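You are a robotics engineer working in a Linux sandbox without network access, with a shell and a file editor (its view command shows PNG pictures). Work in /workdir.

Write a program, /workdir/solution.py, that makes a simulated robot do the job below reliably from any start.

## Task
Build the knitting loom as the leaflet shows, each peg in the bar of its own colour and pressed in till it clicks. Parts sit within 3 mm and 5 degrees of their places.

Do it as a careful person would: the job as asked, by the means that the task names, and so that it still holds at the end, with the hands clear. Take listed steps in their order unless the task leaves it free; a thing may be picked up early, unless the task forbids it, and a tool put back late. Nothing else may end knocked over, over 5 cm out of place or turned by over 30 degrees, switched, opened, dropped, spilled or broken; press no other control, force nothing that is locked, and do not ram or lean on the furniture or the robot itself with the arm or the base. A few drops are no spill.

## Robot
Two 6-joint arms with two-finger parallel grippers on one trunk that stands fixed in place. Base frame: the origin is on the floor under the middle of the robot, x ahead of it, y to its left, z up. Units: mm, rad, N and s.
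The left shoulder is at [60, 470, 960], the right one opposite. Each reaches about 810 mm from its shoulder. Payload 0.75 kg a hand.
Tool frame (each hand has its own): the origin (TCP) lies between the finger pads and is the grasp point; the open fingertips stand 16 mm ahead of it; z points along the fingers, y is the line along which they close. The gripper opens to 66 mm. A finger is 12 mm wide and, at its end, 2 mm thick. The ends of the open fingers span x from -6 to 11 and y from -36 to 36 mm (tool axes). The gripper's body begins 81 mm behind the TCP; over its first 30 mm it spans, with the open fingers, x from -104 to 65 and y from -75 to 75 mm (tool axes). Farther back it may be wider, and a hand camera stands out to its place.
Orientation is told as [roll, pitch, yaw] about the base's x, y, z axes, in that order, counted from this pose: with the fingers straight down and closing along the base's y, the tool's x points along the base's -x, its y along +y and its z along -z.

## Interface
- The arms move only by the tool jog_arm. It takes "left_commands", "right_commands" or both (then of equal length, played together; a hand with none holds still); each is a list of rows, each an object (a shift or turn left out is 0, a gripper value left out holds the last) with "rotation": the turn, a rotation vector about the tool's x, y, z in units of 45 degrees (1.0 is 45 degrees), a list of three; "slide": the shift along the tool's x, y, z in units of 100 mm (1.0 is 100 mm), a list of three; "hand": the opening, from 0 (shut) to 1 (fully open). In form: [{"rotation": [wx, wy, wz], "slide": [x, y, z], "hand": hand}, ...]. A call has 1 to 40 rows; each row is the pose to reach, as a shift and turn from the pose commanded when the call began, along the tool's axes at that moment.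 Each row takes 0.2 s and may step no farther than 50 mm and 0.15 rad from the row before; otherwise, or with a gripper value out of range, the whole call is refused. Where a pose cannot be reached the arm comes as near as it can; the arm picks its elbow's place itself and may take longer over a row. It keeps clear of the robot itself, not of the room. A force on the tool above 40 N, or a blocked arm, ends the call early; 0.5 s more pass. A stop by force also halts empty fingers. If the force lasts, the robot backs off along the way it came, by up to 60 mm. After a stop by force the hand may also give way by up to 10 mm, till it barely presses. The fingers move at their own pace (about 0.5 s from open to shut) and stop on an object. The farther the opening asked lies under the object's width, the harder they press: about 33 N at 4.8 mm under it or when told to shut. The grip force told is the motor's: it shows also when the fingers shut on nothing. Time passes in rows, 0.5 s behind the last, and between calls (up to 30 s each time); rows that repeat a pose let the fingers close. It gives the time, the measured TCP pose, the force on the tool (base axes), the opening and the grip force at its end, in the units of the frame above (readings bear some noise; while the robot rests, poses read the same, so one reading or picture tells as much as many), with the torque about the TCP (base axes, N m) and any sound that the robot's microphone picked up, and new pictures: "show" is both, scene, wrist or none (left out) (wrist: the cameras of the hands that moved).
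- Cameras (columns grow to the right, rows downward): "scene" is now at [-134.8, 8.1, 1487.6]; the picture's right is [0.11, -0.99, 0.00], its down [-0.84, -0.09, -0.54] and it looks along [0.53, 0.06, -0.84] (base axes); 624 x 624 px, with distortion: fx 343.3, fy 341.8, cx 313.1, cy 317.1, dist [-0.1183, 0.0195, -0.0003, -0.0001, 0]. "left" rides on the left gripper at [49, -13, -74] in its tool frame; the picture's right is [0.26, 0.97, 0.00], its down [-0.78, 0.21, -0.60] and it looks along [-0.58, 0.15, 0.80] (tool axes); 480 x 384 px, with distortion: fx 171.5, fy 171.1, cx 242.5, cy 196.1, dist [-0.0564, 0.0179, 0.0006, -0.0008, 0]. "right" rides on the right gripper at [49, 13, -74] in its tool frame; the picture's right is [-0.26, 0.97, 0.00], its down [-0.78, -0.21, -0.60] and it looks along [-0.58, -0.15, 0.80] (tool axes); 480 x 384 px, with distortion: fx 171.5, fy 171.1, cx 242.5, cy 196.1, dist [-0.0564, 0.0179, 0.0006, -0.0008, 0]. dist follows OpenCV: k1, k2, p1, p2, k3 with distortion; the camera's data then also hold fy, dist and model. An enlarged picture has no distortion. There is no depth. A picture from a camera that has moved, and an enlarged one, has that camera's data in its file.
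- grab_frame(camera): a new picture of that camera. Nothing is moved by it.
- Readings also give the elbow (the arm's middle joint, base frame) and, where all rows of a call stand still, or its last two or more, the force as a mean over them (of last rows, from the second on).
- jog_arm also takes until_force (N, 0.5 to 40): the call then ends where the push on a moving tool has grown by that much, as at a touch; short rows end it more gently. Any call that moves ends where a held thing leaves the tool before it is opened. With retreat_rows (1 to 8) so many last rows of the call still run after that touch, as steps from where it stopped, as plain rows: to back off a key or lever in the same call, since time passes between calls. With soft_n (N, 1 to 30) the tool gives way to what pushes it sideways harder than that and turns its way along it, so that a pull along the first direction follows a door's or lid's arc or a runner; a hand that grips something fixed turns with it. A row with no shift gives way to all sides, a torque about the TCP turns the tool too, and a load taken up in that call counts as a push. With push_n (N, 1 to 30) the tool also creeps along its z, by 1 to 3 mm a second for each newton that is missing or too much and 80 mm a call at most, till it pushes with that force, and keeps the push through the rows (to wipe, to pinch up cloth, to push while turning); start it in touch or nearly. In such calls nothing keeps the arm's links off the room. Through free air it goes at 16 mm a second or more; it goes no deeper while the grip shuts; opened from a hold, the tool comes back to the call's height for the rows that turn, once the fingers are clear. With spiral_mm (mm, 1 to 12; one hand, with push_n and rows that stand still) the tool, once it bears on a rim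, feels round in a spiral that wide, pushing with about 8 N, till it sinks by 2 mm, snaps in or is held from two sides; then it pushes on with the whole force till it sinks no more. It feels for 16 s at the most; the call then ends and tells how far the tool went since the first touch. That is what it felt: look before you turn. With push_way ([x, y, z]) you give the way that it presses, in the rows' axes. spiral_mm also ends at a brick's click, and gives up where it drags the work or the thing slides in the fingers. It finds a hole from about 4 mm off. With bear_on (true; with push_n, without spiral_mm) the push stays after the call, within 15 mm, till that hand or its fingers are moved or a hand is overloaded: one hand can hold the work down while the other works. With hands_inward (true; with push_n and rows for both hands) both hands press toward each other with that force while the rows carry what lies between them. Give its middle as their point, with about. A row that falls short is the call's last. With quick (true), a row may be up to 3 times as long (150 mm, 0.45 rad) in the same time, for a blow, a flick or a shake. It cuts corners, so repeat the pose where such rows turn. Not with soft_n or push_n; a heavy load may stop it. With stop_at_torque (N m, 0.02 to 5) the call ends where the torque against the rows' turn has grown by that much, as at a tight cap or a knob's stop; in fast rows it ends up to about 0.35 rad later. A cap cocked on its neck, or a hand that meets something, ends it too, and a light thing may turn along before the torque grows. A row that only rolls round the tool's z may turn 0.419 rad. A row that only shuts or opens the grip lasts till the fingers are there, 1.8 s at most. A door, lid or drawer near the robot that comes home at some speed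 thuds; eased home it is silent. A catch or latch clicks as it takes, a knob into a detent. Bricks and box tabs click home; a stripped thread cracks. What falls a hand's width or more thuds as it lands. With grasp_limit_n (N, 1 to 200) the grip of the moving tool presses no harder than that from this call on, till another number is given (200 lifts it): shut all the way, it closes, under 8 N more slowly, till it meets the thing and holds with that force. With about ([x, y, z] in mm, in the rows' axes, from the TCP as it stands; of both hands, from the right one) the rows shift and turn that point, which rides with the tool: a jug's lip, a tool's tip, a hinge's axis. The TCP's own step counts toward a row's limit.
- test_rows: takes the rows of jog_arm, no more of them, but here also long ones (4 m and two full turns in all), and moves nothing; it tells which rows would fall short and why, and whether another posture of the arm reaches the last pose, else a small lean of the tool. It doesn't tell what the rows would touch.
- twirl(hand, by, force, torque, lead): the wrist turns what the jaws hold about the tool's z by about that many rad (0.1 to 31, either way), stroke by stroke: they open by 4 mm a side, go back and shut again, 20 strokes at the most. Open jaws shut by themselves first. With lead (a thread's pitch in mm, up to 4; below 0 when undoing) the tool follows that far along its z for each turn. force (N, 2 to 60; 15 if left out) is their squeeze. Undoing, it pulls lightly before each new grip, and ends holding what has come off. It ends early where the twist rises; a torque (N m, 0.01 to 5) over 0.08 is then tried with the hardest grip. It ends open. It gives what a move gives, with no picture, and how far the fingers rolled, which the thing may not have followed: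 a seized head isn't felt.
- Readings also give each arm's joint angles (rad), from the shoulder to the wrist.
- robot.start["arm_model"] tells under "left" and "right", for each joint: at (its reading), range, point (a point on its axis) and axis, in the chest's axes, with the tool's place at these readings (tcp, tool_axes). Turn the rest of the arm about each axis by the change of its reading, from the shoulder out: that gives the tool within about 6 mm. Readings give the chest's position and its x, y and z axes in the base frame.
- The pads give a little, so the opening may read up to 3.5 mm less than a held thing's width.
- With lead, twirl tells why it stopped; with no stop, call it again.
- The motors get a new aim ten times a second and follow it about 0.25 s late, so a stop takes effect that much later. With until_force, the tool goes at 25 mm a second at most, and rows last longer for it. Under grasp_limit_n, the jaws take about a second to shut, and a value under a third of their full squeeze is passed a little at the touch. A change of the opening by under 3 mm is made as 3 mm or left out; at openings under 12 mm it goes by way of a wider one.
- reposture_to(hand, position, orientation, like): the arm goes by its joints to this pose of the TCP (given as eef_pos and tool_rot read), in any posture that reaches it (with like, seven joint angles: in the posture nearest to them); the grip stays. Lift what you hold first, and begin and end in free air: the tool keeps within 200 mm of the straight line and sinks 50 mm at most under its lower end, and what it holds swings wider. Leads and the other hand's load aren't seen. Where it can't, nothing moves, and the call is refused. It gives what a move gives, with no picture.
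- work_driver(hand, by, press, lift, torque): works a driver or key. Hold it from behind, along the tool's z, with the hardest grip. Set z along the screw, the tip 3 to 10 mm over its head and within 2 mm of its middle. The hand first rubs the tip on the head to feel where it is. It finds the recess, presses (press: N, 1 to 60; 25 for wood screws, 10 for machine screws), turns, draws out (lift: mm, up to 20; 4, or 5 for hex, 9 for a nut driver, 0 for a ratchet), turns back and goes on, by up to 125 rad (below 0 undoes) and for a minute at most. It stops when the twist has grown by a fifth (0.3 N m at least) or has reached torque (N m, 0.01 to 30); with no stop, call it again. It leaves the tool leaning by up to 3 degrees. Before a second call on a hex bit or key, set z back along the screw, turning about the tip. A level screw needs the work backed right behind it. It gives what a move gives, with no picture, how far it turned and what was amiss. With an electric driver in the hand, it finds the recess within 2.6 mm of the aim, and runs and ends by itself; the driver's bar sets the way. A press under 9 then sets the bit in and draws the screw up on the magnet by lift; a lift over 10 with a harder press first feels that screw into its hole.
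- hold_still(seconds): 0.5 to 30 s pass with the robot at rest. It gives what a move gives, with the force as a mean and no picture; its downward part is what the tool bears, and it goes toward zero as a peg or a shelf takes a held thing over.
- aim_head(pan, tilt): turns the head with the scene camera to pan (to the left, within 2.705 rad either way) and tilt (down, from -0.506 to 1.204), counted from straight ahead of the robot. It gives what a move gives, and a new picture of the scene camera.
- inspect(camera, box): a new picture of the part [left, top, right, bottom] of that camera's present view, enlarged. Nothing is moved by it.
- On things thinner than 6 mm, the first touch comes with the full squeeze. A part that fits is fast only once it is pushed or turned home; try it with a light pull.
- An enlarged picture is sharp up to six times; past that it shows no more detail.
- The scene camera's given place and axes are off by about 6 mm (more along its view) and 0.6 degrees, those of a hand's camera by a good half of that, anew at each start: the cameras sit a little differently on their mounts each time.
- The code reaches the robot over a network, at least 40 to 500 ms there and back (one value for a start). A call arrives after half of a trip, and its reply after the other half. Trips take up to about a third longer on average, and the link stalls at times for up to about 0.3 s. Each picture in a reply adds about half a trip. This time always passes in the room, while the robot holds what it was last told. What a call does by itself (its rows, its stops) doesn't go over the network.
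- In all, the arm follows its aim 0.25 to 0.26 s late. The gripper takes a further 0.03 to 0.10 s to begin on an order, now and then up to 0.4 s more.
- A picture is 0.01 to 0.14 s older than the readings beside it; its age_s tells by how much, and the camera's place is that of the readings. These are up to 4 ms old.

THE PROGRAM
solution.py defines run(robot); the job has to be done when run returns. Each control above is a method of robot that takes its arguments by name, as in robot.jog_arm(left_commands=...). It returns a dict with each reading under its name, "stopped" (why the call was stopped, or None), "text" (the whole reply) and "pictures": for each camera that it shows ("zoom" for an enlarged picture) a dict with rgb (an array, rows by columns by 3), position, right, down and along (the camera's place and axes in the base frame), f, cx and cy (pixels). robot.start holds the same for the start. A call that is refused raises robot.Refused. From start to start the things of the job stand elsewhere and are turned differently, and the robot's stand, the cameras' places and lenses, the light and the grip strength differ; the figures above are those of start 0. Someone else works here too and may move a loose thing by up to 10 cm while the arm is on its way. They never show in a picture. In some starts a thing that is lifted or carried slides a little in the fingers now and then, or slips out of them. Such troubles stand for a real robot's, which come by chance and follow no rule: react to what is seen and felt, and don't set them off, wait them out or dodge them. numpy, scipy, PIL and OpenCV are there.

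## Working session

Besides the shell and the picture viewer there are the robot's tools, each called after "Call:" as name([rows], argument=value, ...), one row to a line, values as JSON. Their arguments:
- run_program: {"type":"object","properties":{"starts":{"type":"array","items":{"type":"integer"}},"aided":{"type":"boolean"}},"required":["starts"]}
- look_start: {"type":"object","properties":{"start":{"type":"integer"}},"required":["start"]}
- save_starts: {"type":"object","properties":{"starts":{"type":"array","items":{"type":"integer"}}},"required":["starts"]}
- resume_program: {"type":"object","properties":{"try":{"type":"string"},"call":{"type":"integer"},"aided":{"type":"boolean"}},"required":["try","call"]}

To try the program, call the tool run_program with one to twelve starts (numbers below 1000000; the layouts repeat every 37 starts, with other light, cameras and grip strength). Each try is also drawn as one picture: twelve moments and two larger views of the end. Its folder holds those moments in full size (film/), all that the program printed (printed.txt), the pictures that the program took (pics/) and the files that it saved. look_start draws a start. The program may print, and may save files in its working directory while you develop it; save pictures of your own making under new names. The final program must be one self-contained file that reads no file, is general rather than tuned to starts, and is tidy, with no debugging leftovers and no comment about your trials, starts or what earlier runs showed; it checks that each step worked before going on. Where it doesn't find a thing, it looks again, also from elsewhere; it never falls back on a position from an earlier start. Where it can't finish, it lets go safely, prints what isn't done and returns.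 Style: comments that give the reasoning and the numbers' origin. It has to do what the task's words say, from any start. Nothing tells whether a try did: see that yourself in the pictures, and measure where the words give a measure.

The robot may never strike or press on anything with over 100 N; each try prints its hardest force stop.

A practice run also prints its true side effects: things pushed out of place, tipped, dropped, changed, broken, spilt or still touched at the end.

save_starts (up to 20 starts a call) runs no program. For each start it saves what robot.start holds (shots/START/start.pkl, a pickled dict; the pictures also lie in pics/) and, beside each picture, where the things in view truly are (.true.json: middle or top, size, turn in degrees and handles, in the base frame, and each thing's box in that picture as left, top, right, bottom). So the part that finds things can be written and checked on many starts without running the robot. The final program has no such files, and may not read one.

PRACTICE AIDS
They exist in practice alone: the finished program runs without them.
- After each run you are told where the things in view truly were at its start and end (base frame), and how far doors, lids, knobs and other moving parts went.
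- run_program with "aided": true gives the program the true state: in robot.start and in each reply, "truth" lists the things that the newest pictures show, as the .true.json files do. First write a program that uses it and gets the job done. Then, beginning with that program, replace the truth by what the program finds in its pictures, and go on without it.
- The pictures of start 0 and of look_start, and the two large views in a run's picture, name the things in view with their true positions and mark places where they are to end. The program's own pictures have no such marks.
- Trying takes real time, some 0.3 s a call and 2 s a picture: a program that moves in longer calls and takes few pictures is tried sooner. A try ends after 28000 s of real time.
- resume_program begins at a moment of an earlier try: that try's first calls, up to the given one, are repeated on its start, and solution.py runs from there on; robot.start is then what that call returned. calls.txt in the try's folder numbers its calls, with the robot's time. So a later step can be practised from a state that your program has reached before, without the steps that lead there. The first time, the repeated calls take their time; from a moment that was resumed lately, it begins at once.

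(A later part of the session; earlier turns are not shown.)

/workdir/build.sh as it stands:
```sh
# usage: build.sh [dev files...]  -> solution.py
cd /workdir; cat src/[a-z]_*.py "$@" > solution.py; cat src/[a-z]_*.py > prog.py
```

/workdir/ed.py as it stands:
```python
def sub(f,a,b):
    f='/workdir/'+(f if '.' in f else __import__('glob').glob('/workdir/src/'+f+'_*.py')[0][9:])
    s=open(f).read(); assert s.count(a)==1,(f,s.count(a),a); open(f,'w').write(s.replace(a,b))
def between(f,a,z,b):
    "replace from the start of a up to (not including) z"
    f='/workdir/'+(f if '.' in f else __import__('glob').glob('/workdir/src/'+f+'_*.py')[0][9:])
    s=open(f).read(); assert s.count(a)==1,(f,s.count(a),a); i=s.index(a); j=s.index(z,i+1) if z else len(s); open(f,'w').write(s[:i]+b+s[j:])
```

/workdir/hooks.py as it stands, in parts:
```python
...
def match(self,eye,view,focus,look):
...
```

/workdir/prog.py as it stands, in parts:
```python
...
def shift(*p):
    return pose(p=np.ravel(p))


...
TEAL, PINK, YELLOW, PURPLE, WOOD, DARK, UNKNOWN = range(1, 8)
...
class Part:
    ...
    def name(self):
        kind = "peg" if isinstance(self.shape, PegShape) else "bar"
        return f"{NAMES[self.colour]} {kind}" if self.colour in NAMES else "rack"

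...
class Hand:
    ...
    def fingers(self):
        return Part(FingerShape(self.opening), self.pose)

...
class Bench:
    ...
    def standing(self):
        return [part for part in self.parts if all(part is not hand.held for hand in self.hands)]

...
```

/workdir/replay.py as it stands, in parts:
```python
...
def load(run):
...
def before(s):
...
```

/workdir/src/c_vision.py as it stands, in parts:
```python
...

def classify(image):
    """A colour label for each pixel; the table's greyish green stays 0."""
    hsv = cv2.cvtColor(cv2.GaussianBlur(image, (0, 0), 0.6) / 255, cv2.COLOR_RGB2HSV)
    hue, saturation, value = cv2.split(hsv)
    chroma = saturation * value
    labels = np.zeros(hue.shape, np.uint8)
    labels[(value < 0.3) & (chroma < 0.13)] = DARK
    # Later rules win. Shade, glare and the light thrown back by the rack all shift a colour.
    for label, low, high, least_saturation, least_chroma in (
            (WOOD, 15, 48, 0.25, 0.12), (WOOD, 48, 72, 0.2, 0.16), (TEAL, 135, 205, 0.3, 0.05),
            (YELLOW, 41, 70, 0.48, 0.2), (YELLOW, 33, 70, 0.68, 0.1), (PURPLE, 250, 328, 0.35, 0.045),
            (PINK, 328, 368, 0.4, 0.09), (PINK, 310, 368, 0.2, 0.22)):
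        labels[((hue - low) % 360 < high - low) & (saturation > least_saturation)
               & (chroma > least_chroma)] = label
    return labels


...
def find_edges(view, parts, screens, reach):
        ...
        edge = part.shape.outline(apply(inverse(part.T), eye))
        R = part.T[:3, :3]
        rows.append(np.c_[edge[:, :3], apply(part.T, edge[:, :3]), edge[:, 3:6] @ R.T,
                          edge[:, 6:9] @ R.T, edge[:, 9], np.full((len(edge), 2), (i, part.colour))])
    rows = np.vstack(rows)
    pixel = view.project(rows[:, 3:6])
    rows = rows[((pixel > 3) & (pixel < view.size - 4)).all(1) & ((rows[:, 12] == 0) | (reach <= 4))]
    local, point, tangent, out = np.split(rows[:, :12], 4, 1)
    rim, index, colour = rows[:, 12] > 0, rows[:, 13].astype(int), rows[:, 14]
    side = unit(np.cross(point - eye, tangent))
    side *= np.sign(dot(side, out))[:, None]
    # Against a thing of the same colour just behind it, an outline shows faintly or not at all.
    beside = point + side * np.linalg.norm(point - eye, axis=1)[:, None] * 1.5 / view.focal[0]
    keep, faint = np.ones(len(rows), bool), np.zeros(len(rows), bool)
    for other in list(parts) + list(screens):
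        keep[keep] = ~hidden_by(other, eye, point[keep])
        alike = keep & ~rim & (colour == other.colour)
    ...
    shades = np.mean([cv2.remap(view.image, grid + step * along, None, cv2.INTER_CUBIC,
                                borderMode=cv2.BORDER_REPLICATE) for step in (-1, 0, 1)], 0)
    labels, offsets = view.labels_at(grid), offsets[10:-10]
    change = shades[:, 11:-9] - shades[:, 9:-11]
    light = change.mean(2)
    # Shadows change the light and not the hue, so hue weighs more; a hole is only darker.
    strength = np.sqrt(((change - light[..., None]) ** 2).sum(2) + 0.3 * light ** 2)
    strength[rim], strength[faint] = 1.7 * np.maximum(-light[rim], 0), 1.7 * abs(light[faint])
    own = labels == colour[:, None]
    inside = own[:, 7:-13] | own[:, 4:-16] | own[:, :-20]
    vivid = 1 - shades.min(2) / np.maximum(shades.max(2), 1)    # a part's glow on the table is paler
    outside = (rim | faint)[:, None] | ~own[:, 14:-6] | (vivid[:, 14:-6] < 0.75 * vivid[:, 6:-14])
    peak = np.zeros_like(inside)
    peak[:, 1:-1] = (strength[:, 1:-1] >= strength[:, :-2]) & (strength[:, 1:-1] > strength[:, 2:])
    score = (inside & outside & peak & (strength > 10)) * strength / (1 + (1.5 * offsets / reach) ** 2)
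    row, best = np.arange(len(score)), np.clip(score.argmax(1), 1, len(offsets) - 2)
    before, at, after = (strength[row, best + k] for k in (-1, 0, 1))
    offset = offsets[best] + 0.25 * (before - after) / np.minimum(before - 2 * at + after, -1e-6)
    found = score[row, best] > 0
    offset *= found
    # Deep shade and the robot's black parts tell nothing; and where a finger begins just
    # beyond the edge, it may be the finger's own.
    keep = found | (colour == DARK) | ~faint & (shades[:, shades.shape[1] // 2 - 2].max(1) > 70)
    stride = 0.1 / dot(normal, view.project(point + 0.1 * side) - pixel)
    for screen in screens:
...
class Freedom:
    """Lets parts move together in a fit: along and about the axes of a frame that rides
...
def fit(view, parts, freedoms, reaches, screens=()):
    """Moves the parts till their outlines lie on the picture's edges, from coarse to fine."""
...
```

View /workdir/m.png

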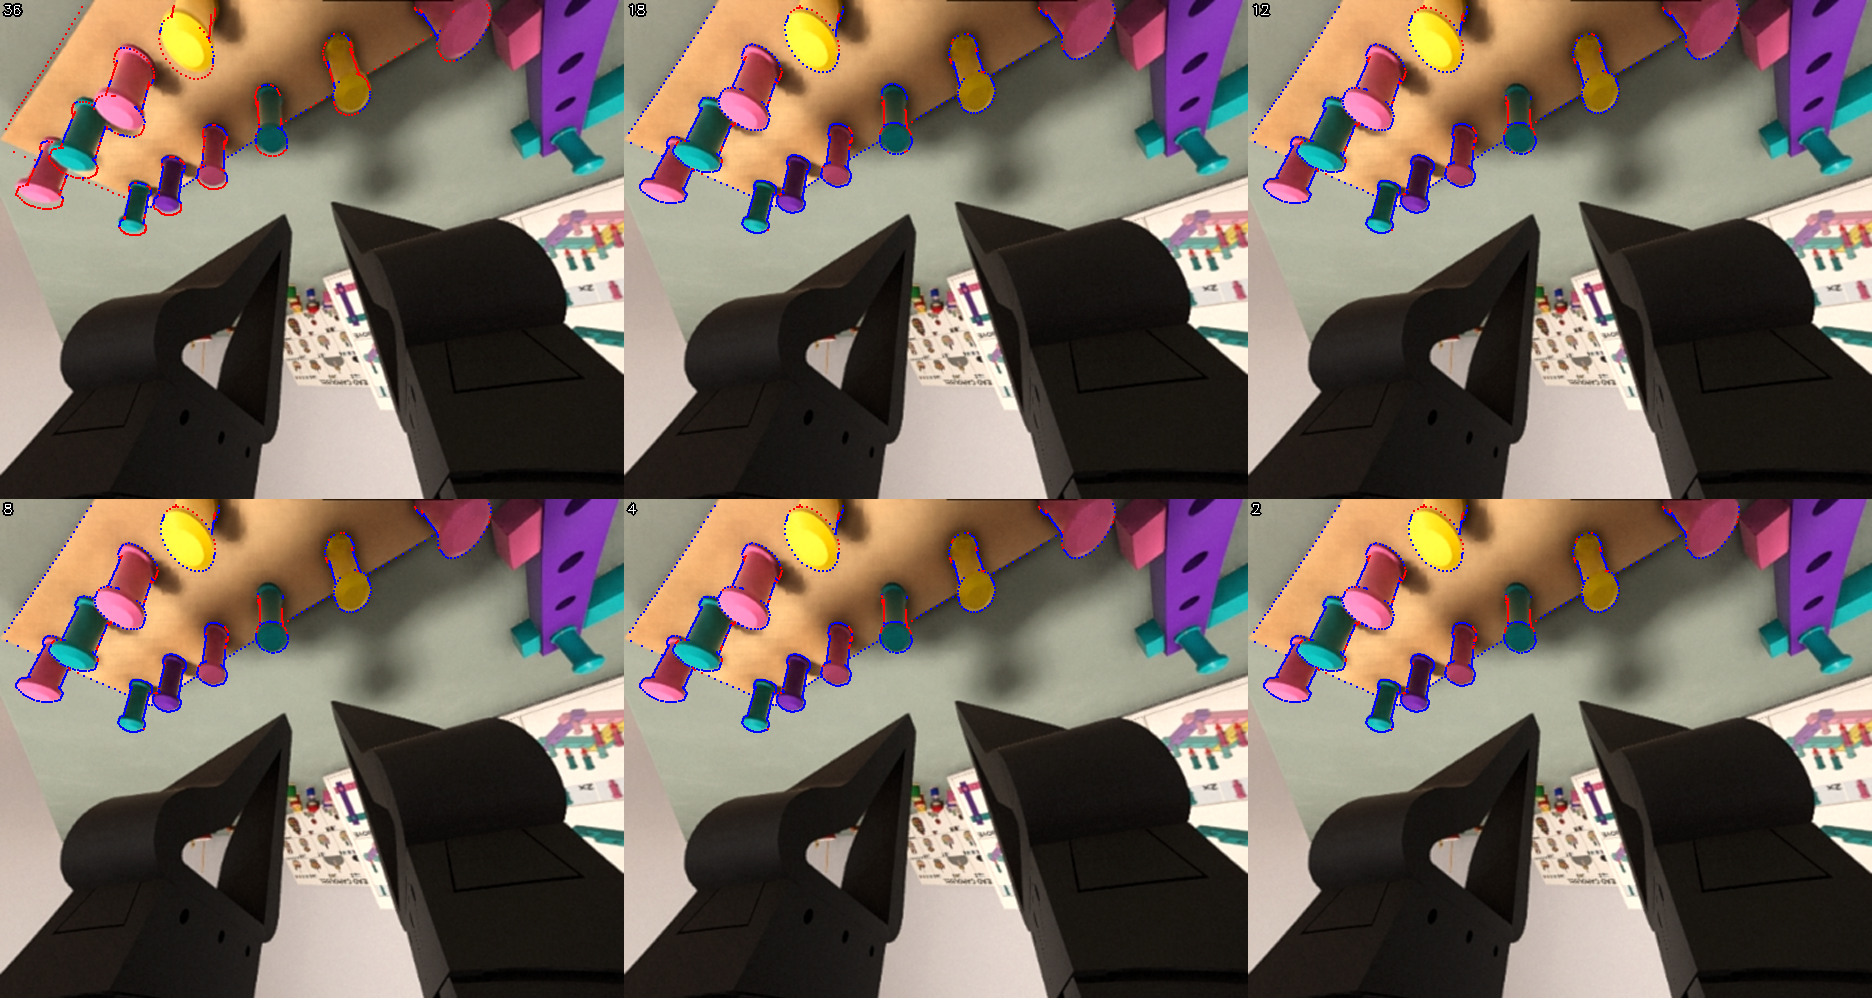

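```bash
cd /workdir && cat > reg.py <<'E'
# regression of match() on recorded pictures: reg.py RUNPREFIX EVERY
exec(open('/workdir/replay.py').read())
from multiprocessing import Pool
cv2.setNumThreads(1)
def one(a):
    run,i,s=a
    b,eye,v,focus,look=before(s); t=time.time(); ok=b.match(eye,v,focus,look); t=time.time()-t
    kind=[('held ' if p is eye.held else '')+p.name.split()[-1]+(' z' if 'zoom' in s['pic'] else ' w') for p in focus]
    out=[(k,p.seen,p.support,run[-10:],i+1,p.name) for k,p in zip(kind,focus)]
    fp=[]
    if ok:   # the same part pushed 4 mm aside must not pass
        parts=b.standing()+([eye.held] if eye.held else [])
        for k,p in zip(kind,focus):
            T=p.T; p.T=shift(3,3,0)@T; fit(v,parts,[Freedom([p],[.01]*6)],(2,),[eye.fingers()]); fp.append((k,p.support if p.seen>=20 else 0)); p.T=T
    return out,fp,t
jobs=[]
for d in sorted(glob.glob('/workdir/runs/'+sys.argv[1]+'*')):
    S=load(d); jobs+=[(d,i,s) for i,s in enumerate(S) if s['pre']['side'] and i%int(sys.argv[2])==0]
R=Pool(2).map(one,jobs)
rows=[r for o,_,_ in R for r in o]; fps=[r for _,f,_ in R for r in f]; print('time',np.mean([t for _,_,t in R]))
for k in sorted({r[0] for r in rows}):
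    a=np.array([r[1:3] for r in rows if r[0]==k]); print(k.ljust(12),len(a),'seen',np.percentile(a[:,0],[0,5,50]),'support',np.percentile(a[:,1],[0,2,10,50]),'false',np.percentile([f[1] for f in fps if f[0]==k]+[0],[50,95,100]))
print(*['%s %d %.2f %s:%d %s'%r for r in sorted(rows,key=lambda r:r[2])[:10]],sep='\n')
E
export OMP_NUM_THREADS=1 OPENBLAS_NUM_THREADS=1; time python3 reg.py 025 5
python3 - <<'E'
from ed import *
between('c','    own = labels == colour[:, None]','    peak = np.zeros_like','''    own = labels == colour[:, None]
    # A part's glow tints the table beside it, and the rack's glow turns a peg's side grey;
    # still the inner side of a true edge is the nearer to the part's colour.
    away = np.linalg.norm((shades + 10) / (shades + 10).sum(2, keepdims=True) - TINTS[colour, None], axis=2)
    nearer = away[:, 6:-14] < away[:, 14:-6] - 0.04
    inside = own[:, 7:-13] | own[:, 4:-16] | own[:, :-20]
    inside |= (reach <= 4) & nearer & np.isin(labels[:, 6:-14], (0, DARK))
    outside = (rim | faint)[:, None] | ~own[:, 14:-6] | nearer
''')
sub('c','rows[:, 13].astype(int), rows[:, 14]','*rows[:, 13:].T.astype(int)')
sub('c','''def classify(image):''','''# The shares of red, green and blue in each label's colour.
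TINTS = np.array([(0.35, 0.35, 0.30), (0.09, 0.46, 0.45), (0.51, 0.21, 0.28), (0.55, 0.41, 0.04),
                  (0.36, 0.16, 0.48), (0.45, 0.33, 0.22), (0.33, 0.33, 0.33), (0.33, 0.33, 0.33)])


def classify(image):''')
E
sh build.sh dbg.py hooks.py; python3 reg.py 025 5
```

```text
time 0.09701933644034645
bar w        84 seen [ 90.  114.  220.5] support [0.37 0.73 0.87 0.97] false [0.03 0.1  0.43]
bar z        63 seen [ 56.   78.1 129. ] support [0.59 0.63 0.8  0.93] false [0.03 0.11 0.25]
held bar w   43 seen [164.  182.4 206. ] support [0.42 0.49 0.79 0.96] false [0.03 0.08 0.17]
held peg w   12 seen [89.  91.2 94.5] support [0.8  0.82 0.9  0.94] false [0.28 0.53 0.57]
held peg z   60 seen [75.  85.7 95. ] support [0.81 0.83 0.91 0.96] false [0.11 0.53 0.75]
peg w        20 seen [ 99.   109.45 122.5 ] support [0.33 0.48 0.73 0.83] false [0.06 0.13 0.17]
peg z        33 seen [ 82.   96.4 130. ] support [0.67 0.71 0.78 0.91] false [0.05 0.17 0.27]
rack w       20 seen [ 46.    67.85 137.  ] support [0.59 0.67 0.82 0.92] false [0.07 0.23 0.27]
peg w 99 0.33 025_start2:56 teal peg
bar w 165 0.37 025_start5:41 teal bar
held bar w 186 0.42 025_start1:51 purple bar
held bar w 223 0.50 025_start6:46 purple bar
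held bar w 187 0.57 025_start1:56 purple bar
rack w 46 0.59 025_start8:101 rack
bar z 101 0.59 025_start3:161 yellow bar
bar z 73 0.60 025_start1:151 purple bar
peg z 122 0.67 025_start4:91 teal peg
bar w 280 0.67 025_start5:31 teal bar
time 0.0931442835114219
bar w        84 seen [ 90.  114.3 219.5] support [0.36 0.66 0.87 0.97] false [0.03 0.11 0.46]
bar z        63 seen [ 64.  79. 129.] support [0.59 0.62 0.82 0.94] false [0.04 0.1  0.31]
held bar w   43 seen [165.  182.4 206. ] support [0.42 0.49 0.8  0.97] false [0.03 0.08 0.17]
held peg w   12 seen [89.  91.2 94.5] support [0.8  0.82 0.9  0.94] false [0.27 0.53 0.57]
held peg z   60 seen [78.   85.95 95.5 ] support [0.87 0.88 0.92 0.97] false [0.11 0.55 0.79]
peg w        20 seen [109.   109.95 122.5 ] support [0.53 0.6  0.72 0.86] false [0.08 0.15 0.16]
peg z        33 seen [ 97.  109.4 132. ] support [0.73 0.74 0.84 0.92] false [0.06 0.16 0.27]
rack w       20 seen [ 46.    67.85 137.  ] support [0.68 0.73 0.84 0.93] false [0.06 0.22 0.27]
bar w 166 0.36 025_start5:41 teal bar
held bar w 186 0.42 025_start1:51 purple bar
held bar w 223 0.50 025_start6:46 purple bar
peg w 109 0.53 025_start2:56 teal peg
held bar w 188 0.57 025_start1:56 purple bar
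bar z 101 0.59 025_start3:161 yellow bar
bar z 74 0.59 025_start1:151 purple bar
bar w 216 0.62 025_start2:51 purple bar
bar w 280 0.67 025_start5:31 teal bar
rack w 46 0.68 025_start8:101 rack
real	0m19.844s
user	0m36.498s
sys	0m0.585s
```

```bash
cd /workdir && ls && wc -l src/*.py && cat src/a_geom.py src/b_shapes.py
```

```text
build.sh
cat0.sh
dbg.py
e1.py
e2.py
ed.py
hooks.py
kin0.py
lib0.py
m.png
m2.png
mont.py
pics
plot.py
prog.py
reg.py
replay.py
resume.sh
runs
shots
sl.sh
solution.py
src
start0
t1.pkl
t1.py
t2.py
t3.py
t4.py
t5.py
t6.py
t7.py
t8.py
t9.py
tab.py
vis0.py
x1.py
   93 src/a_geom.py
  231 src/b_shapes.py
  246 src/c_vision.py
  237 src/d_hand.py
  209 src/e_bench.py
  169 src/f_plan.py
  301 src/g_build.py
 1486 total
"""Builds the knitting loom: four notched bars joined to a square, then twelve pegs.

The arms are soft and their readings are off by millimetres and degrees, so nothing is
done blind: the outlines of the known shapes are fitted to the hand camera's pictures,
which gives the held part and its goal in one frame, and the hand is corrected until
they agree. Lengths are in mm, angles in rad, poses are 4 x 4 matrices.
"""
from itertools import product

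import cv2
import numpy as np

# ---------------------------------------------------------------- geometry

TABLE = 740.0                       # height of the table top
UP = np.array([0.0, 0.0, 1.0])
FINGERS_DOWN = np.diag([-1.0, 1.0, -1.0])   # the tool's axes at roll = pitch = yaw = 0


def turn(vector):
    """Rotation matrix of a rotation vector."""
    return cv2.Rodrigues(np.asarray(vector, float))[0]


def turn_vector(R):
    """Rotation vector of a rotation matrix (exact for the smallest turns too)."""
    sine = np.array([R[2, 1] - R[1, 2], R[0, 2] - R[2, 0], R[1, 0] - R[0, 1]]) / 2
    size, cosine = np.linalg.norm(sine), (np.trace(R[:3, :3]) - 1) / 2
    if cosine < -0.9:
        return cv2.Rodrigues(np.ascontiguousarray(R[:3, :3]))[0].ravel()
    return sine * np.arctan2(size, cosine) / max(size, 1e-12)


def pose(R=np.eye(3), p=(0, 0, 0)):
    T = np.eye(4)
    T[:3, :3], T[:3, 3] = R, p
    return T


def shift(*p):
    return pose(p=np.ravel(p))


def flat(x, y, yaw):
    """Pose of a thing that lies on the table."""
    return pose(turn(UP * yaw), (x, y, TABLE))


def inverse(T):
    return np.linalg.inv(T)


def apply(T, points):
    return np.asarray(points, float) @ T[:3, :3].T + T[:3, 3]


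def nudged(T, change):
    """T shifted by change[:3] and turned about its own origin by change[3:] (base axes)."""
    return pose(turn(change[3:]) @ T[:3, :3], T[:3, 3] + change[:3])


def difference(A, B):
    """The change that nudges B onto A."""
    return np.r_[A[:3, 3] - B[:3, 3], turn_vector(A[:3, :3] @ B[:3, :3].T)]


def unit(v):
    return v / np.maximum(np.linalg.norm(v, axis=-1, keepdims=True), 1e-12)


def dot(a, b):
    return (a * b).sum(-1)


def heading(v):
    return np.arctan2(v[1], v[0])


def wrap(angle, period=2 * np.pi):
    return (angle + period / 2) % period - period / 2


def from_axes(axes, position):
    """Pose from three axes that were rounded, squared up again."""
    u, _, vt = np.linalg.svd(np.array(axes, float).T)
    return pose(u @ vt, position)


def tool_turn(yaw, tilt):
    """Fingers pointing down, then swung out towards yaw by tilt; the camera hangs low."""
    return turn(UP * yaw) @ turn([0, -tilt, 0]) @ FINGERS_DOWN


# ---------------------------------------------------------------- shapes
# Sizes were measured in enlarged hand-camera pictures. Each shape tells which lines of
# sight it blocks, and lists points of its outline as seen from an eye: rows of
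# [point, tangent, outward direction, is the rim of a hole].

TEAL, PINK, YELLOW, PURPLE, WOOD, DARK, UNKNOWN = range(1, 8)
NAMES = {TEAL: "teal", PINK: "pink", YELLOW: "yellow", PURPLE: "purple"}
BAR_LENGTH, BAR_WIDTH, BAR_HEIGHT = 132.0, 20.0, 18.0
HOLES = (-45.0, -15.0, 15.0, 45.0)  # along a bar; the outer two lie in the notches
SPAN = 90.0                         # between the notches, and so between parallel bars
RACK_LENGTH, RACK_WIDTH, RACK_HEIGHT = 214.0, 68.0, 20.0
PIN, PEG_LENGTH = 14.0, 47.4        # a peg's origin is the tip of its pin
SLOTS = [shift(36.0 * (i - 2.5), y, RACK_HEIGHT - PIN) for y in (19.0, -19.0) for i in range(6)]
PAD = np.array([3.0, 0.0, 9.0])     # the middle of the fingertips' pads, in the tool's frame
GOOD = 0.5                          # support above which a part counts as seen in its place


def passes_through(normals, limits, eye, points):
    """Which lines from the eye to the points cross the solid normals @ p <= limits."""
    rate, room = (points - eye) @ normals.T, limits - normals @ eye
    at = room / np.where(abs(rate) < 1e-9, 1e-9, rate)
    enter = np.where(rate <= -1e-9, at, 0).max(1)
    leave = np.where(rate > -1e-9, at, 1).min(1)
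    return np.maximum(enter, 0) < np.minimum(leave, 1)


def signed_distance(beyond):
    """From how far a point lies beyond a solid's faces in each direction; below 0 inside."""
    return np.linalg.norm(np.maximum(beyond, 0), axis=-1) + np.minimum(beyond.max(-1), 0)


class Prism:
    """A side profile (x, z), drawn out across y, with holes from above."""

    def __init__(self, colour, profile, width, blocks, holes=(), spacing=1.5):
        self.colour, half = colour, width / 2
        self.blocks = [(np.array([x0, -half, z0]), np.array([x1, half, z1]))
                       for x0, x1, z0, z1 in blocks]
        corners = np.array([(x, 0, z) for x, z in profile], float)
        following = np.roll(corners, -1, 0)
        self.centre = (corners.min(0) + corners.max(0)) / 2
        self.radius = np.hypot(np.linalg.norm(corners - self.centre, axis=1).max(), half)
        across = np.array([0.0, 1.0, 0.0])
        normals = np.cross(across, unit(following - corners))
        normals *= np.sign(np.cross(following, corners)[:, 1].sum())    # point them outward
        creases = []                # start, end and the normals of the two faces
        for i, (a, b) in enumerate(zip(corners, following)):
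            creases += [(a + s * half * across, b + s * half * across, normals[i], s * across)
                        for s in (-1, 1)]
            if dot(normals[i - 1], b - a) < 0:
                creases.append((a - half * across, a + half * across, normals[i - 1], normals[i]))
        rows = []
        for a, b, first, second in creases:
            count = int(max(1, np.linalg.norm(b - a) // spacing))
            rows += [np.r_[a + (b - a) * (j + 0.5) / count, unit(b - a), first, second]
                     for j in range(count)]
        self.creases = np.array(rows)
        ring = [np.array([np.cos(a), np.sin(a), 0]) for a in np.arange(20) * np.pi / 10]
        self.rims = np.array([np.r_[hole + 4.15 * u, np.cross(UP, u), -u, 1]
                              for hole in holes for u in ring]).reshape(-1, 10)

    def blocks_sight(self, eye, points):
        faces = np.r_[np.eye(3), -np.eye(3)]
        return np.any([passes_through(faces, np.r_[high, -low] - 0.15, eye, points)
                       for low, high in self.blocks], 0)

    def outline(self, eye):
        point, tangent, first, second = np.split(self.creases, 4, 1)
        edge = (dot(eye - point, first) > 0) != (dot(eye - point, second) > 0)
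        return np.r_[np.c_[point, tangent, first + second, 0 * point[:, 0]][edge], self.rims]

    def distance(self, points):
        return np.min([signed_distance(np.maximum(low - points, points - high))
                       for low, high in self.blocks], 0)


def bar_shape(colour):
    """Teal and pink lie with their notches up, yellow and purple with them down."""
    end, top, floor, half, chamfer = BAR_LENGTH / 2, BAR_HEIGHT, BAR_HEIGHT / 2, 10.5, 1.0
    profile = [(-end, 0), (end, 0), (end, top)]
    for x in (SPAN / 2, -SPAN / 2):
        profile += [(x + half + chamfer, top), (x + half, top - chamfer), (x + half, floor),
                    (x - half, floor), (x - half, top - chamfer), (x - half - chamfer, top)]
    profile.append((-end, top))
    inner, outer = SPAN / 2 - half - chamfer / 2, SPAN / 2 + half + chamfer / 2
    blocks = [(-end, end, 0, floor), (-end, -outer, 0, top), (-inner, inner, 0, top),
              (outer, end, 0, top)]
    holes = [np.array([x, 0, top]) for x in HOLES]
    if colour in (YELLOW, PURPLE):
        profile = [(x, top - z) for x, z in profile]
        blocks = [(x0, x1, top - z1, top - z0) for x0, x1, z0, z1 in blocks]
    else:
        holes[0][2] = holes[3][2] = floor
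    return Prism(colour, profile, BAR_WIDTH, blocks, holes)


def rack_shape():
    end, top = RACK_LENGTH / 2, RACK_HEIGHT
    return Prism(WOOD, [(-end, 0), (end, 0), (end, top), (-end, top)], RACK_WIDTH,
                 [(-end, end, 0, top)], [apply(slot, PIN * UP) for slot in SLOTS], 3.0)


class PegShape:
    """Pin, collar, shaft and head, as (height, radius) turned about z."""
    PROFILE = np.array([(0, 2.4), (1.6, 3.7), (PIN, 3.7), (PIN, 5.9), (16.6, 5.9), (17.5, 4.9),
                        (40, 4.9), (42.2, 6.5), (45, 6.5), (PEG_LENGTH, 4.1)])
    colour, centre, radius = UNKNOWN, UP * PEG_LENGTH / 2, PEG_LENGTH / 2 + 1

    def __init__(self):
        cones = np.c_[self.PROFILE[:-1], self.PROFILE[1:]]
        self.cones = cones[cones[:, 2] > cones[:, 0]]

    def blocks_sight(self, eye, points):
        z0, r0, z1, r1 = self.cones.T
        ray, slope = points - eye, (r1 - r0) / (z1 - z0)
        rise = np.where(abs(ray[:, 2:]) < 1e-9, 1e-9, ray[:, 2:])
        ends = (z0 + 0.02 - eye[2]) / rise, (z1 - 0.02 - eye[2]) / rise
        low, high = np.maximum(np.minimum(*ends), 0), np.minimum(np.maximum(*ends), 1)
        # Along a ray, distance from the axis squared less radius squared is a parabola.
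        start, growth = r0 - 0.1 + slope * (eye[2] - z0), slope * rise
        a = dot(ray[:, :2], ray[:, :2])[:, None] - growth ** 2
        b = (ray[:, :2] @ eye[:2])[:, None] - start * growth
        c = eye[:2] @ eye[:2] - start ** 2
        vertex = np.clip(-b / np.where(abs(a) < 1e-9, 1e-9, a), low, high)
        least = np.min([a * t * t + 2 * b * t + c for t in (low, high, vertex)], 0)
        return ((low < high) & (least < 0)).any(1)

    def outline(self, eye):
        angles = np.arange(36) * np.pi / 18
        out = np.c_[np.cos(angles), np.sin(angles), 0 * angles]
        steps = unit(np.diff(np.r_[[(0, 0)], self.PROFILE, [(PEG_LENGTH, 0)]], axis=0))
        normals = out * steps[:, :1, None] - UP * steps[:, 1:, None]
        point = out * self.PROFILE[:, 1:, None] + UP * self.PROFILE[:, :1, None]
        edge = (dot(eye - point, normals[:-1]) > 0) != (dot(eye - point, normals[1:]) > 0)
        rows = [np.concatenate([point, np.broadcast_to(np.cross(UP, out), point.shape),
                                normals[:-1] + normals[1:]], 2)[edge]]
        for z0, r0, z1, r1 in self.cones:
            grazing = (r0 + (r1 - r0) / (z1 - z0) * (eye[2] - z0)) / max(np.hypot(*eye[:2]), 1e-6)
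            if abs(grazing) < 1:
                count = int(np.ceil((z1 - z0) / 0.8))
                t = (np.arange(count)[:, None] + 0.5) / count
                for angle in heading(eye) + np.arccos(grazing) * np.array([-1, 1]):
                    u = np.array([np.cos(angle), np.sin(angle), 0])
                    line = u * (r1 - r0) + UP * (z1 - z0)
                    rows.append(np.c_[u * r0 + UP * z0 + line * t, 0 * t + unit(line), 0 * t + u])
        rows = np.vstack(rows)
        return np.c_[rows, np.zeros(len(rows))]

    def distance(self, points):
        """Signed, to a cylinder as wide as the head."""
        return signed_distance(np.stack([np.hypot(points[..., 0], points[..., 1]) - 6.5,
                                         abs(points[..., 2] - PEG_LENGTH / 2) - PEG_LENGTH / 2], -1))


class FingerShape:
    """The two wedge-shaped fingers in the tool's frame, at a given opening."""
    colour, centre, radius = DARK, np.zeros(3), 150.0
    TIP, BACK, FRONT, THICK = 16.0, -1.8, 7.6, 3.4      # the tip's z, its x from-to, its y
    BACK_SLOPE, FRONT_SLOPE, INNER_SLOPE, OUTER_SLOPE = 0.37, 0.21, 0.11, 0.41

    def __init__(self, opening):
        self.half = opening / 2

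    def section(self, s):
        """x from-to and outer y of a finger, s behind its tip."""
        return (self.BACK - self.BACK_SLOPE * s, self.FRONT + self.FRONT_SLOPE * s,
                self.half + self.THICK + self.OUTER_SLOPE * s)

    def blocks_sight(self, eye, points):
        wedge = np.array([(0, 0, 1), (0, -1, 0), (-1, 0, self.BACK_SLOPE),
                          (1, 0, self.FRONT_SLOPE), (0, 1, self.OUTER_SLOPE)])
        back, front, outer = self.section(self.TIP)
        root = np.r_[np.eye(3), -np.eye(3)]     # the bulge where a finger is mounted
        solids = ((wedge, np.array([self.TIP, -self.half, -back, front, outer]) - 0.2),
                  (root, np.array([29, self.half + 31, -43, 35, -self.half - 3, 90])))
        return np.any([passes_through(faces * (1, s, 1), limits, eye, points)
                       for faces, limits in solids for s in (-1, 1)], 0)

    def surface(self):
        """Points on the fingers, the camera and the gripper's body, to test for room."""
        points = []
        for s in np.arange(0, 81, 4):
            back, front, outer = self.section(s)
            inner = self.half + self.INNER_SLOPE * s
            points += [(x, sign * y, self.TIP - s) for x in np.linspace(back, front, 4)
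                       for y in np.linspace(inner, outer, 4) for sign in (-1, 1)]
        points += [(x, y, -81) for x in np.linspace(-104, 65, 15) for y in np.linspace(-75, 75, 13)]
        return np.array(points + [(x, y, -70) for x in (40, 50, 60) for y in range(-30, 31, 10)])

    def outline(self, eye):
        (back, front, outer), (back2, front2, outer2) = self.section(0), self.section(20)
        inner, z = self.half, self.TIP
        lines = np.array([
            [(back, inner, z), (front, inner, z), (0, -1, 1)],
            [(back, inner, z), (back2, inner + 20 * self.INNER_SLOPE, z - 20), (0, -1, 0)],
            [(front, outer, z), (front2, outer2, z - 20), (1, 0, 1)]])
        return np.array([np.r_[a + (b - a) * t, unit(b - a), out, 0]
                         for a, b, out in np.r_[lines, lines * (1, -1, 1)]
                         for t in np.linspace(0.12, 0.88, 12)])


class Part:
    """A shape at a pose. After a fit, seen counts the points of its outline that should
    show, and support is the share of them that was found."""

    def __init__(self, shape, T, host=None):
        self.shape, self.colour, self.T = shape, shape and shape.colour, T
        self.seen, self.support = 0, 0.0
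        self.host = host            # the part that it stands in or is joined to

    @property
    def shows(self):
        return self.seen >= 20 and self.support > GOOD

    @property
    def root(self):
        return self.host.root if self.host else self

    @property
    def middle(self):
        return apply(self.T, self.shape.centre)

    @property
    def name(self):
        kind = "peg" if isinstance(self.shape, PegShape) else "bar"
        return f"{NAMES[self.colour]} {kind}" if self.colour in NAMES else "rack"

    def distance(self, points):
        return self.shape.distance(apply(inverse(self.T), points))
```

```bash
cd /workdir && cat src/c_vision.py
```

```text
# ---------------------------------------------------------------- vision

# The shares of red, green and blue in each label's colour.
TINTS = np.array([(0.35, 0.35, 0.30), (0.09, 0.46, 0.45), (0.51, 0.21, 0.28), (0.55, 0.41, 0.04),
                  (0.36, 0.16, 0.48), (0.45, 0.33, 0.22), (0.33, 0.33, 0.33), (0.33, 0.33, 0.33)])


def classify(image):
    """A colour label for each pixel; the table's greyish green stays 0."""
    hsv = cv2.cvtColor(cv2.GaussianBlur(image, (0, 0), 0.6) / 255, cv2.COLOR_RGB2HSV)
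    hue, saturation, value = cv2.split(hsv)
    chroma = saturation * value
    labels = np.zeros(hue.shape, np.uint8)
    labels[(value < 0.3) & (chroma < 0.13)] = DARK
    # Later rules win. Shade, glare and the light thrown back by the rack all shift a colour.
    for label, low, high, least_saturation, least_chroma in (
            (WOOD, 15, 48, 0.25, 0.12), (WOOD, 48, 72, 0.2, 0.16), (TEAL, 135, 205, 0.3, 0.05),
            (YELLOW, 41, 70, 0.48, 0.2), (YELLOW, 33, 70, 0.68, 0.1), (PURPLE, 250, 328, 0.35, 0.045),
            (PINK, 328, 368, 0.4, 0.09), (PINK, 310, 368, 0.2, 0.22)):
        labels[((hue - low) % 360 < high - low) & (saturation > least_saturation)
               & (chroma > least_chroma)] = label
    return labels


class View:
    """One picture with its lens; T is the camera's pose, as reported until it is set."""

    def __init__(self, picture, gain=1.0):
        self.image = (picture["rgb"] * gain).astype(np.float32)
        self.labels = classify(self.image)
        self.size = np.array(self.labels.shape[::-1])
        self.focal = np.array([picture["f"], picture.get("fy", picture["f"])])
        self.middle = np.array([picture["cx"], picture["cy"]])
        self.distortion = picture.get("dist", np.zeros(5))
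        self.T = from_axes([picture["right"], picture["down"], picture["along"]],
                           picture["position"])

    def project(self, points):
        """Pixels of points in the base frame; what is behind the camera lands outside."""
        local = apply(inverse(self.T), points)
        x, y = (local[..., i] / np.maximum(local[..., 2], 1e-3) for i in (0, 1))
        k1, k2, p1, p2 = self.distortion[:4]
        r2 = np.minimum(x * x + y * y, 4.0)
        k = 1 + k1 * r2 + k2 * r2 * r2
        bent = np.stack([x * k + 2 * p1 * x * y + p2 * (r2 + 2 * x * x),
                         y * k + 2 * p2 * x * y + p1 * (r2 + 2 * y * y)], -1)
        return np.where(local[..., 2:] > 20, bent * self.focal + self.middle, -1e3)

    def labels_at(self, pixels):
        """Outside the picture counts as DARK: hidden, like what is behind the robot."""
        return cv2.remap(self.labels, np.clip(pixels, -1e3, 1e4).astype(np.float32), None,
                         cv2.INTER_NEAREST, borderValue=DARK)


def white_balance(view):
    """Gains that give the table one standard colour, whatever the light and the camera."""
    pixels = view.project(np.array([[(x, y, TABLE) for x in range(290, 680, 15)
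                                     for y in range(-90, 220, 15)]]))
    column, row = pixels[view.labels_at(pixels) != DARK].round().astype(int).T
    if len(row) < 50:
        return np.ones(3)
    return np.array([160, 160, 140]) / np.median(view.image[row, column], 0)


def hidden_by(part, eye, points):
    centre, rays = apply(part.T, part.shape.centre) - eye, unit(points - eye)
    near = centre @ centre - (rays @ centre) ** 2 < part.shape.radius ** 2
    hidden = np.zeros(len(points), bool)
    if near.any():
        back = inverse(part.T)
        hidden[near] = part.shape.blocks_sight(apply(back, eye), apply(back, points[near]))
    return hidden


def find_edges(view, parts, screens, reach):
    """Seeks each visible point of the parts' outlines up to reach pixels across the outline.

    Gives the part's index, the point in its frame, the pixel found, the normal in the
    picture and whether an edge was found. Screens only hide things."""
    eye, rows = view.T[:3, 3], []
    for i, part in enumerate(parts):
        edge = part.shape.outline(apply(inverse(part.T), eye))
        R = part.T[:3, :3]
        rows.append(np.c_[edge[:, :3], apply(part.T, edge[:, :3]), edge[:, 3:6] @ R.T,
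                          edge[:, 6:9] @ R.T, edge[:, 9], np.full((len(edge), 2), (i, part.colour))])
    rows = np.vstack(rows)
    pixel = view.project(rows[:, 3:6])
    rows = rows[((pixel > 3) & (pixel < view.size - 4)).all(1) & ((rows[:, 12] == 0) | (reach <= 4))]
    local, point, tangent, out = np.split(rows[:, :12], 4, 1)
    rim, index, colour = rows[:, 12] > 0, *rows[:, 13:].T.astype(int)
    side = unit(np.cross(point - eye, tangent))
    side *= np.sign(dot(side, out))[:, None]
    # Against a thing of the same colour just behind it, an outline shows faintly or not at all.
    beside = point + side * np.linalg.norm(point - eye, axis=1)[:, None] * 1.5 / view.focal[0]
    keep, faint = np.ones(len(rows), bool), np.zeros(len(rows), bool)
    for other in list(parts) + list(screens):
        keep[keep] = ~hidden_by(other, eye, point[keep])
        alike = keep & ~rim & (colour == other.colour)
        faint[alike] |= hidden_by(other, eye, eye + 3 * (beside[alike] - eye))
    keep &= ~faint | (reach <= 4) & np.array([isinstance(part.shape, PegShape) for part in parts])[index]
    local, point, tangent, side, rim, faint, index, colour = (
        a[keep] for a in (local, point, tangent, side, rim, faint, index, colour))
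    pixel = view.project(point)
    if not keep.any():
        return index, local, pixel, pixel, rim
    normal = unit(view.project(point + 0.1 * tangent) - pixel)[:, ::-1] * (1, -1)
    normal *= np.sign(dot(normal, view.project(point + 0.1 * side) - pixel))[:, None]

    # Half-pixel samples across the outline, with 5 pixels to spare at both ends.
    offsets = np.arange(-reach - 5, reach + 5.1, 0.5)
    grid = (pixel[:, None] + offsets[:, None] * normal[:, None]).astype(np.float32)
    along = np.float32(normal[:, None, ::-1] * (1, -1))
    shades = np.mean([cv2.remap(view.image, grid + step * along, None, cv2.INTER_CUBIC,
                                borderMode=cv2.BORDER_REPLICATE) for step in (-1, 0, 1)], 0)
    labels, offsets = view.labels_at(grid), offsets[10:-10]
    change = shades[:, 11:-9] - shades[:, 9:-11]
    light = change.mean(2)
    # Shadows change the light and not the hue, so hue weighs more; a hole is only darker.
    strength = np.sqrt(((change - light[..., None]) ** 2).sum(2) + 0.3 * light ** 2)
    strength[rim], strength[faint] = 1.7 * np.maximum(-light[rim], 0), 1.7 * abs(light[faint])
    own = labels == colour[:, None]
    # A part's glow tints the table beside it, and the rack's glow turns a peg's side grey;
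    # still the inner side of a true edge is the nearer to the part's colour.
    away = np.linalg.norm((shades + 10) / (shades + 10).sum(2, keepdims=True) - TINTS[colour, None], axis=2)
    nearer = away[:, 6:-14] < away[:, 14:-6] - 0.04
    inside = own[:, 7:-13] | own[:, 4:-16] | own[:, :-20]
    inside |= (reach <= 4) & nearer & np.isin(labels[:, 6:-14], (0, DARK))
    outside = (rim | faint)[:, None] | ~own[:, 14:-6] | nearer
    peak = np.zeros_like(inside)
    peak[:, 1:-1] = (strength[:, 1:-1] >= strength[:, :-2]) & (strength[:, 1:-1] > strength[:, 2:])
    score = (inside & outside & peak & (strength > 10)) * strength / (1 + (1.5 * offsets / reach) ** 2)
    row, best = np.arange(len(score)), np.clip(score.argmax(1), 1, len(offsets) - 2)
    before, at, after = (strength[row, best + k] for k in (-1, 0, 1))
    offset = offsets[best] + 0.25 * (before - after) / np.minimum(before - 2 * at + after, -1e-6)
    found = score[row, best] > 0
    offset *= found
    # Deep shade and the robot's black parts tell nothing; and where a finger begins just
    # beyond the edge, it may be the finger's own.
    keep = found | (colour == DARK) | ~faint & (shades[:, shades.shape[1] // 2 - 2].max(1) > 70)
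    stride = 0.1 / dot(normal, view.project(point + 0.1 * side) - pixel)
    for screen in screens:
        keep &= ~hidden_by(screen, eye, point + side * (stride * (offset + 2))[:, None])
    return tuple(a[keep] for a in (index, local, pixel + offset[:, None] * normal, normal, found))


class Freedom:
    """Lets parts move together in a fit: along and about the axes of a frame that rides
    with the first of them, each with the spread that is to be expected (0: not at all)."""

    def __init__(self, members, spread, frame=None):
        self.members, self.spread, self.moved = members, np.array(spread, float), np.zeros(6)
        self.anchor = np.eye(4) if frame is None else inverse(members[0].T) @ frame

    def slopes(self, points, gradients):
        frame = self.members[0].T @ self.anchor
        R, arms = frame[:3, :3], points - frame[:3, 3]
        return np.c_[gradients @ R, np.cross(arms, gradients) @ R] * self.spread

    def move(self, step):
        self.moved += step
        frame, step = self.members[0].T @ self.anchor, step * self.spread
        change = frame @ pose(turn(step[3:]), step[:3]) @ inverse(frame)
        for member in self.members:
            member.T = change @ member.T


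def fit(view, parts, freedoms, reaches, screens=()):
    """Moves the parts till their outlines lie on the picture's edges, from coarse to fine."""
    for reach in reaches:
        index, local, pixel, normal, found = find_edges(view, parts, screens, reach)
        member = [np.array([part in freedom.members for part in parts])[index, None]
                  for freedom in freedoms]
        for softening in (2.0, 1.4, 1.0, None):
            T = np.array([part.T for part in parts])[index]
            points = np.einsum("nij,nj->ni", T[:, :3, :3], local) + T[:, :3, 3]
            shown = view.project(points)
            miss = dot(shown - pixel, normal)
            if softening is None:
                break
            gradients = np.stack([dot(view.project(points + 0.01 * axis) - shown, normal) * 100
                                  for axis in np.eye(3)], 1)
            J = np.hstack([f.slopes(points, gradients) * m for f, m in zip(freedoms, member)])
            # Far misses are other edges and count little. Neighbouring points err alike,
            # so each is trusted a third as much as its scatter alone would say.
            scatter = max(0.25, reach / 6) * softening
            weight = found / (1 + (miss / scatter) ** 2) / (3 * scatter) ** 2
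            step = -np.linalg.solve(J.T @ (J * weight[:, None]) + np.eye(J.shape[1]),
                                    J.T @ (weight * miss) + np.concatenate([f.moved for f in freedoms]))
            for freedom, piece in zip(freedoms, step.reshape(-1, 6)):
                freedom.move(piece)
    # A bar that has slid lengthwise still fits along its sides, so support is taken in the
    # direction of the picture where it is worst. A fit means within 1 pixel or 0.35 mm.
    fits = found & (abs(miss) < np.maximum(1.0, 0.35 * np.linalg.norm(gradients, axis=1)))
    for i, part in enumerate(parts):
        shown, good = normal[index == i], normal[(index == i) & fits]
        part.seen = len(shown)
        part.support = np.linalg.eigvals(np.linalg.solve(shown.T @ shown + np.eye(2),
                                                         good.T @ good + 0.5 * np.eye(2))).real.min()


def rectangle(length, width, T=np.eye(4)):
    def beyond(u, v):
        local = apply(inverse(T), np.dstack([u, v, 0 * u]))
        return np.maximum(abs(local[..., 0]) - length / 2, abs(local[..., 1]) - width / 2)
    return beyond


def discs(centres, radius):
    return lambda u, v: np.min([np.hypot(u - x, v - y) for x, y in centres], 0) - radius


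def search(view, layers, size, centre, radius, yaw=0.0):
    """Likeliest poses, within a quarter turn of yaw, of a thing on the table.

    Each layer is (colours, height, distance from a figure, gap): laid onto the plane at that
    height, the picture should show the colours in the figure and others from gap beyond
    it, which allows for side faces and camera error. What is hidden counts nothing."""
    cell = 2.0

    def grid(half):
        steps = np.arange(-(half // cell), half // cell + 1) * cell
        return np.meshgrid(steps, steps)

    (x, y), (u, v) = grid(radius + size / 2), grid(size / 2 + 25)
    yaws = yaw + np.arange(-30, 30) * np.pi / 60
    scores = np.zeros((len(yaws),) + x.shape, np.float32)
    for colours, height, figure, gap in layers:
        labels = view.labels_at(view.project(np.dstack([x + centre[0], y + centre[1], 0 * x + height])))
        own = np.isin(labels, colours).astype(np.float32)
        other = (labels != DARK) - own
        for score, a in zip(scores, yaws):
            beyond = figure(u * np.cos(a) + v * np.sin(a), v * np.cos(a) - u * np.sin(a))
            core, ring = beyond < 0, (beyond > gap) & (beyond < gap + 12)
            core, ring = core / core.sum(), ring / ring.sum()
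            score += (cv2.filter2D(own, -1, core - ring, borderType=cv2.BORDER_CONSTANT)
                      - 0.5 * cv2.filter2D(other, -1, core, borderType=cv2.BORDER_CONSTANT))
    best, way = scores.max(0), scores.argmax(0)
    best[np.hypot(x, y) > radius] = 0
    poses = []
    while len(poses) < 3 and best.max() > 0.15:
        at = np.unravel_index(best.argmax(), best.shape)
        poses.append(flat(x[at] + centre[0], y[at] + centre[1], yaws[way[at]]))
        best[np.hypot(x - x[at], y - y[at]) < 30] = 0
    return poses
```

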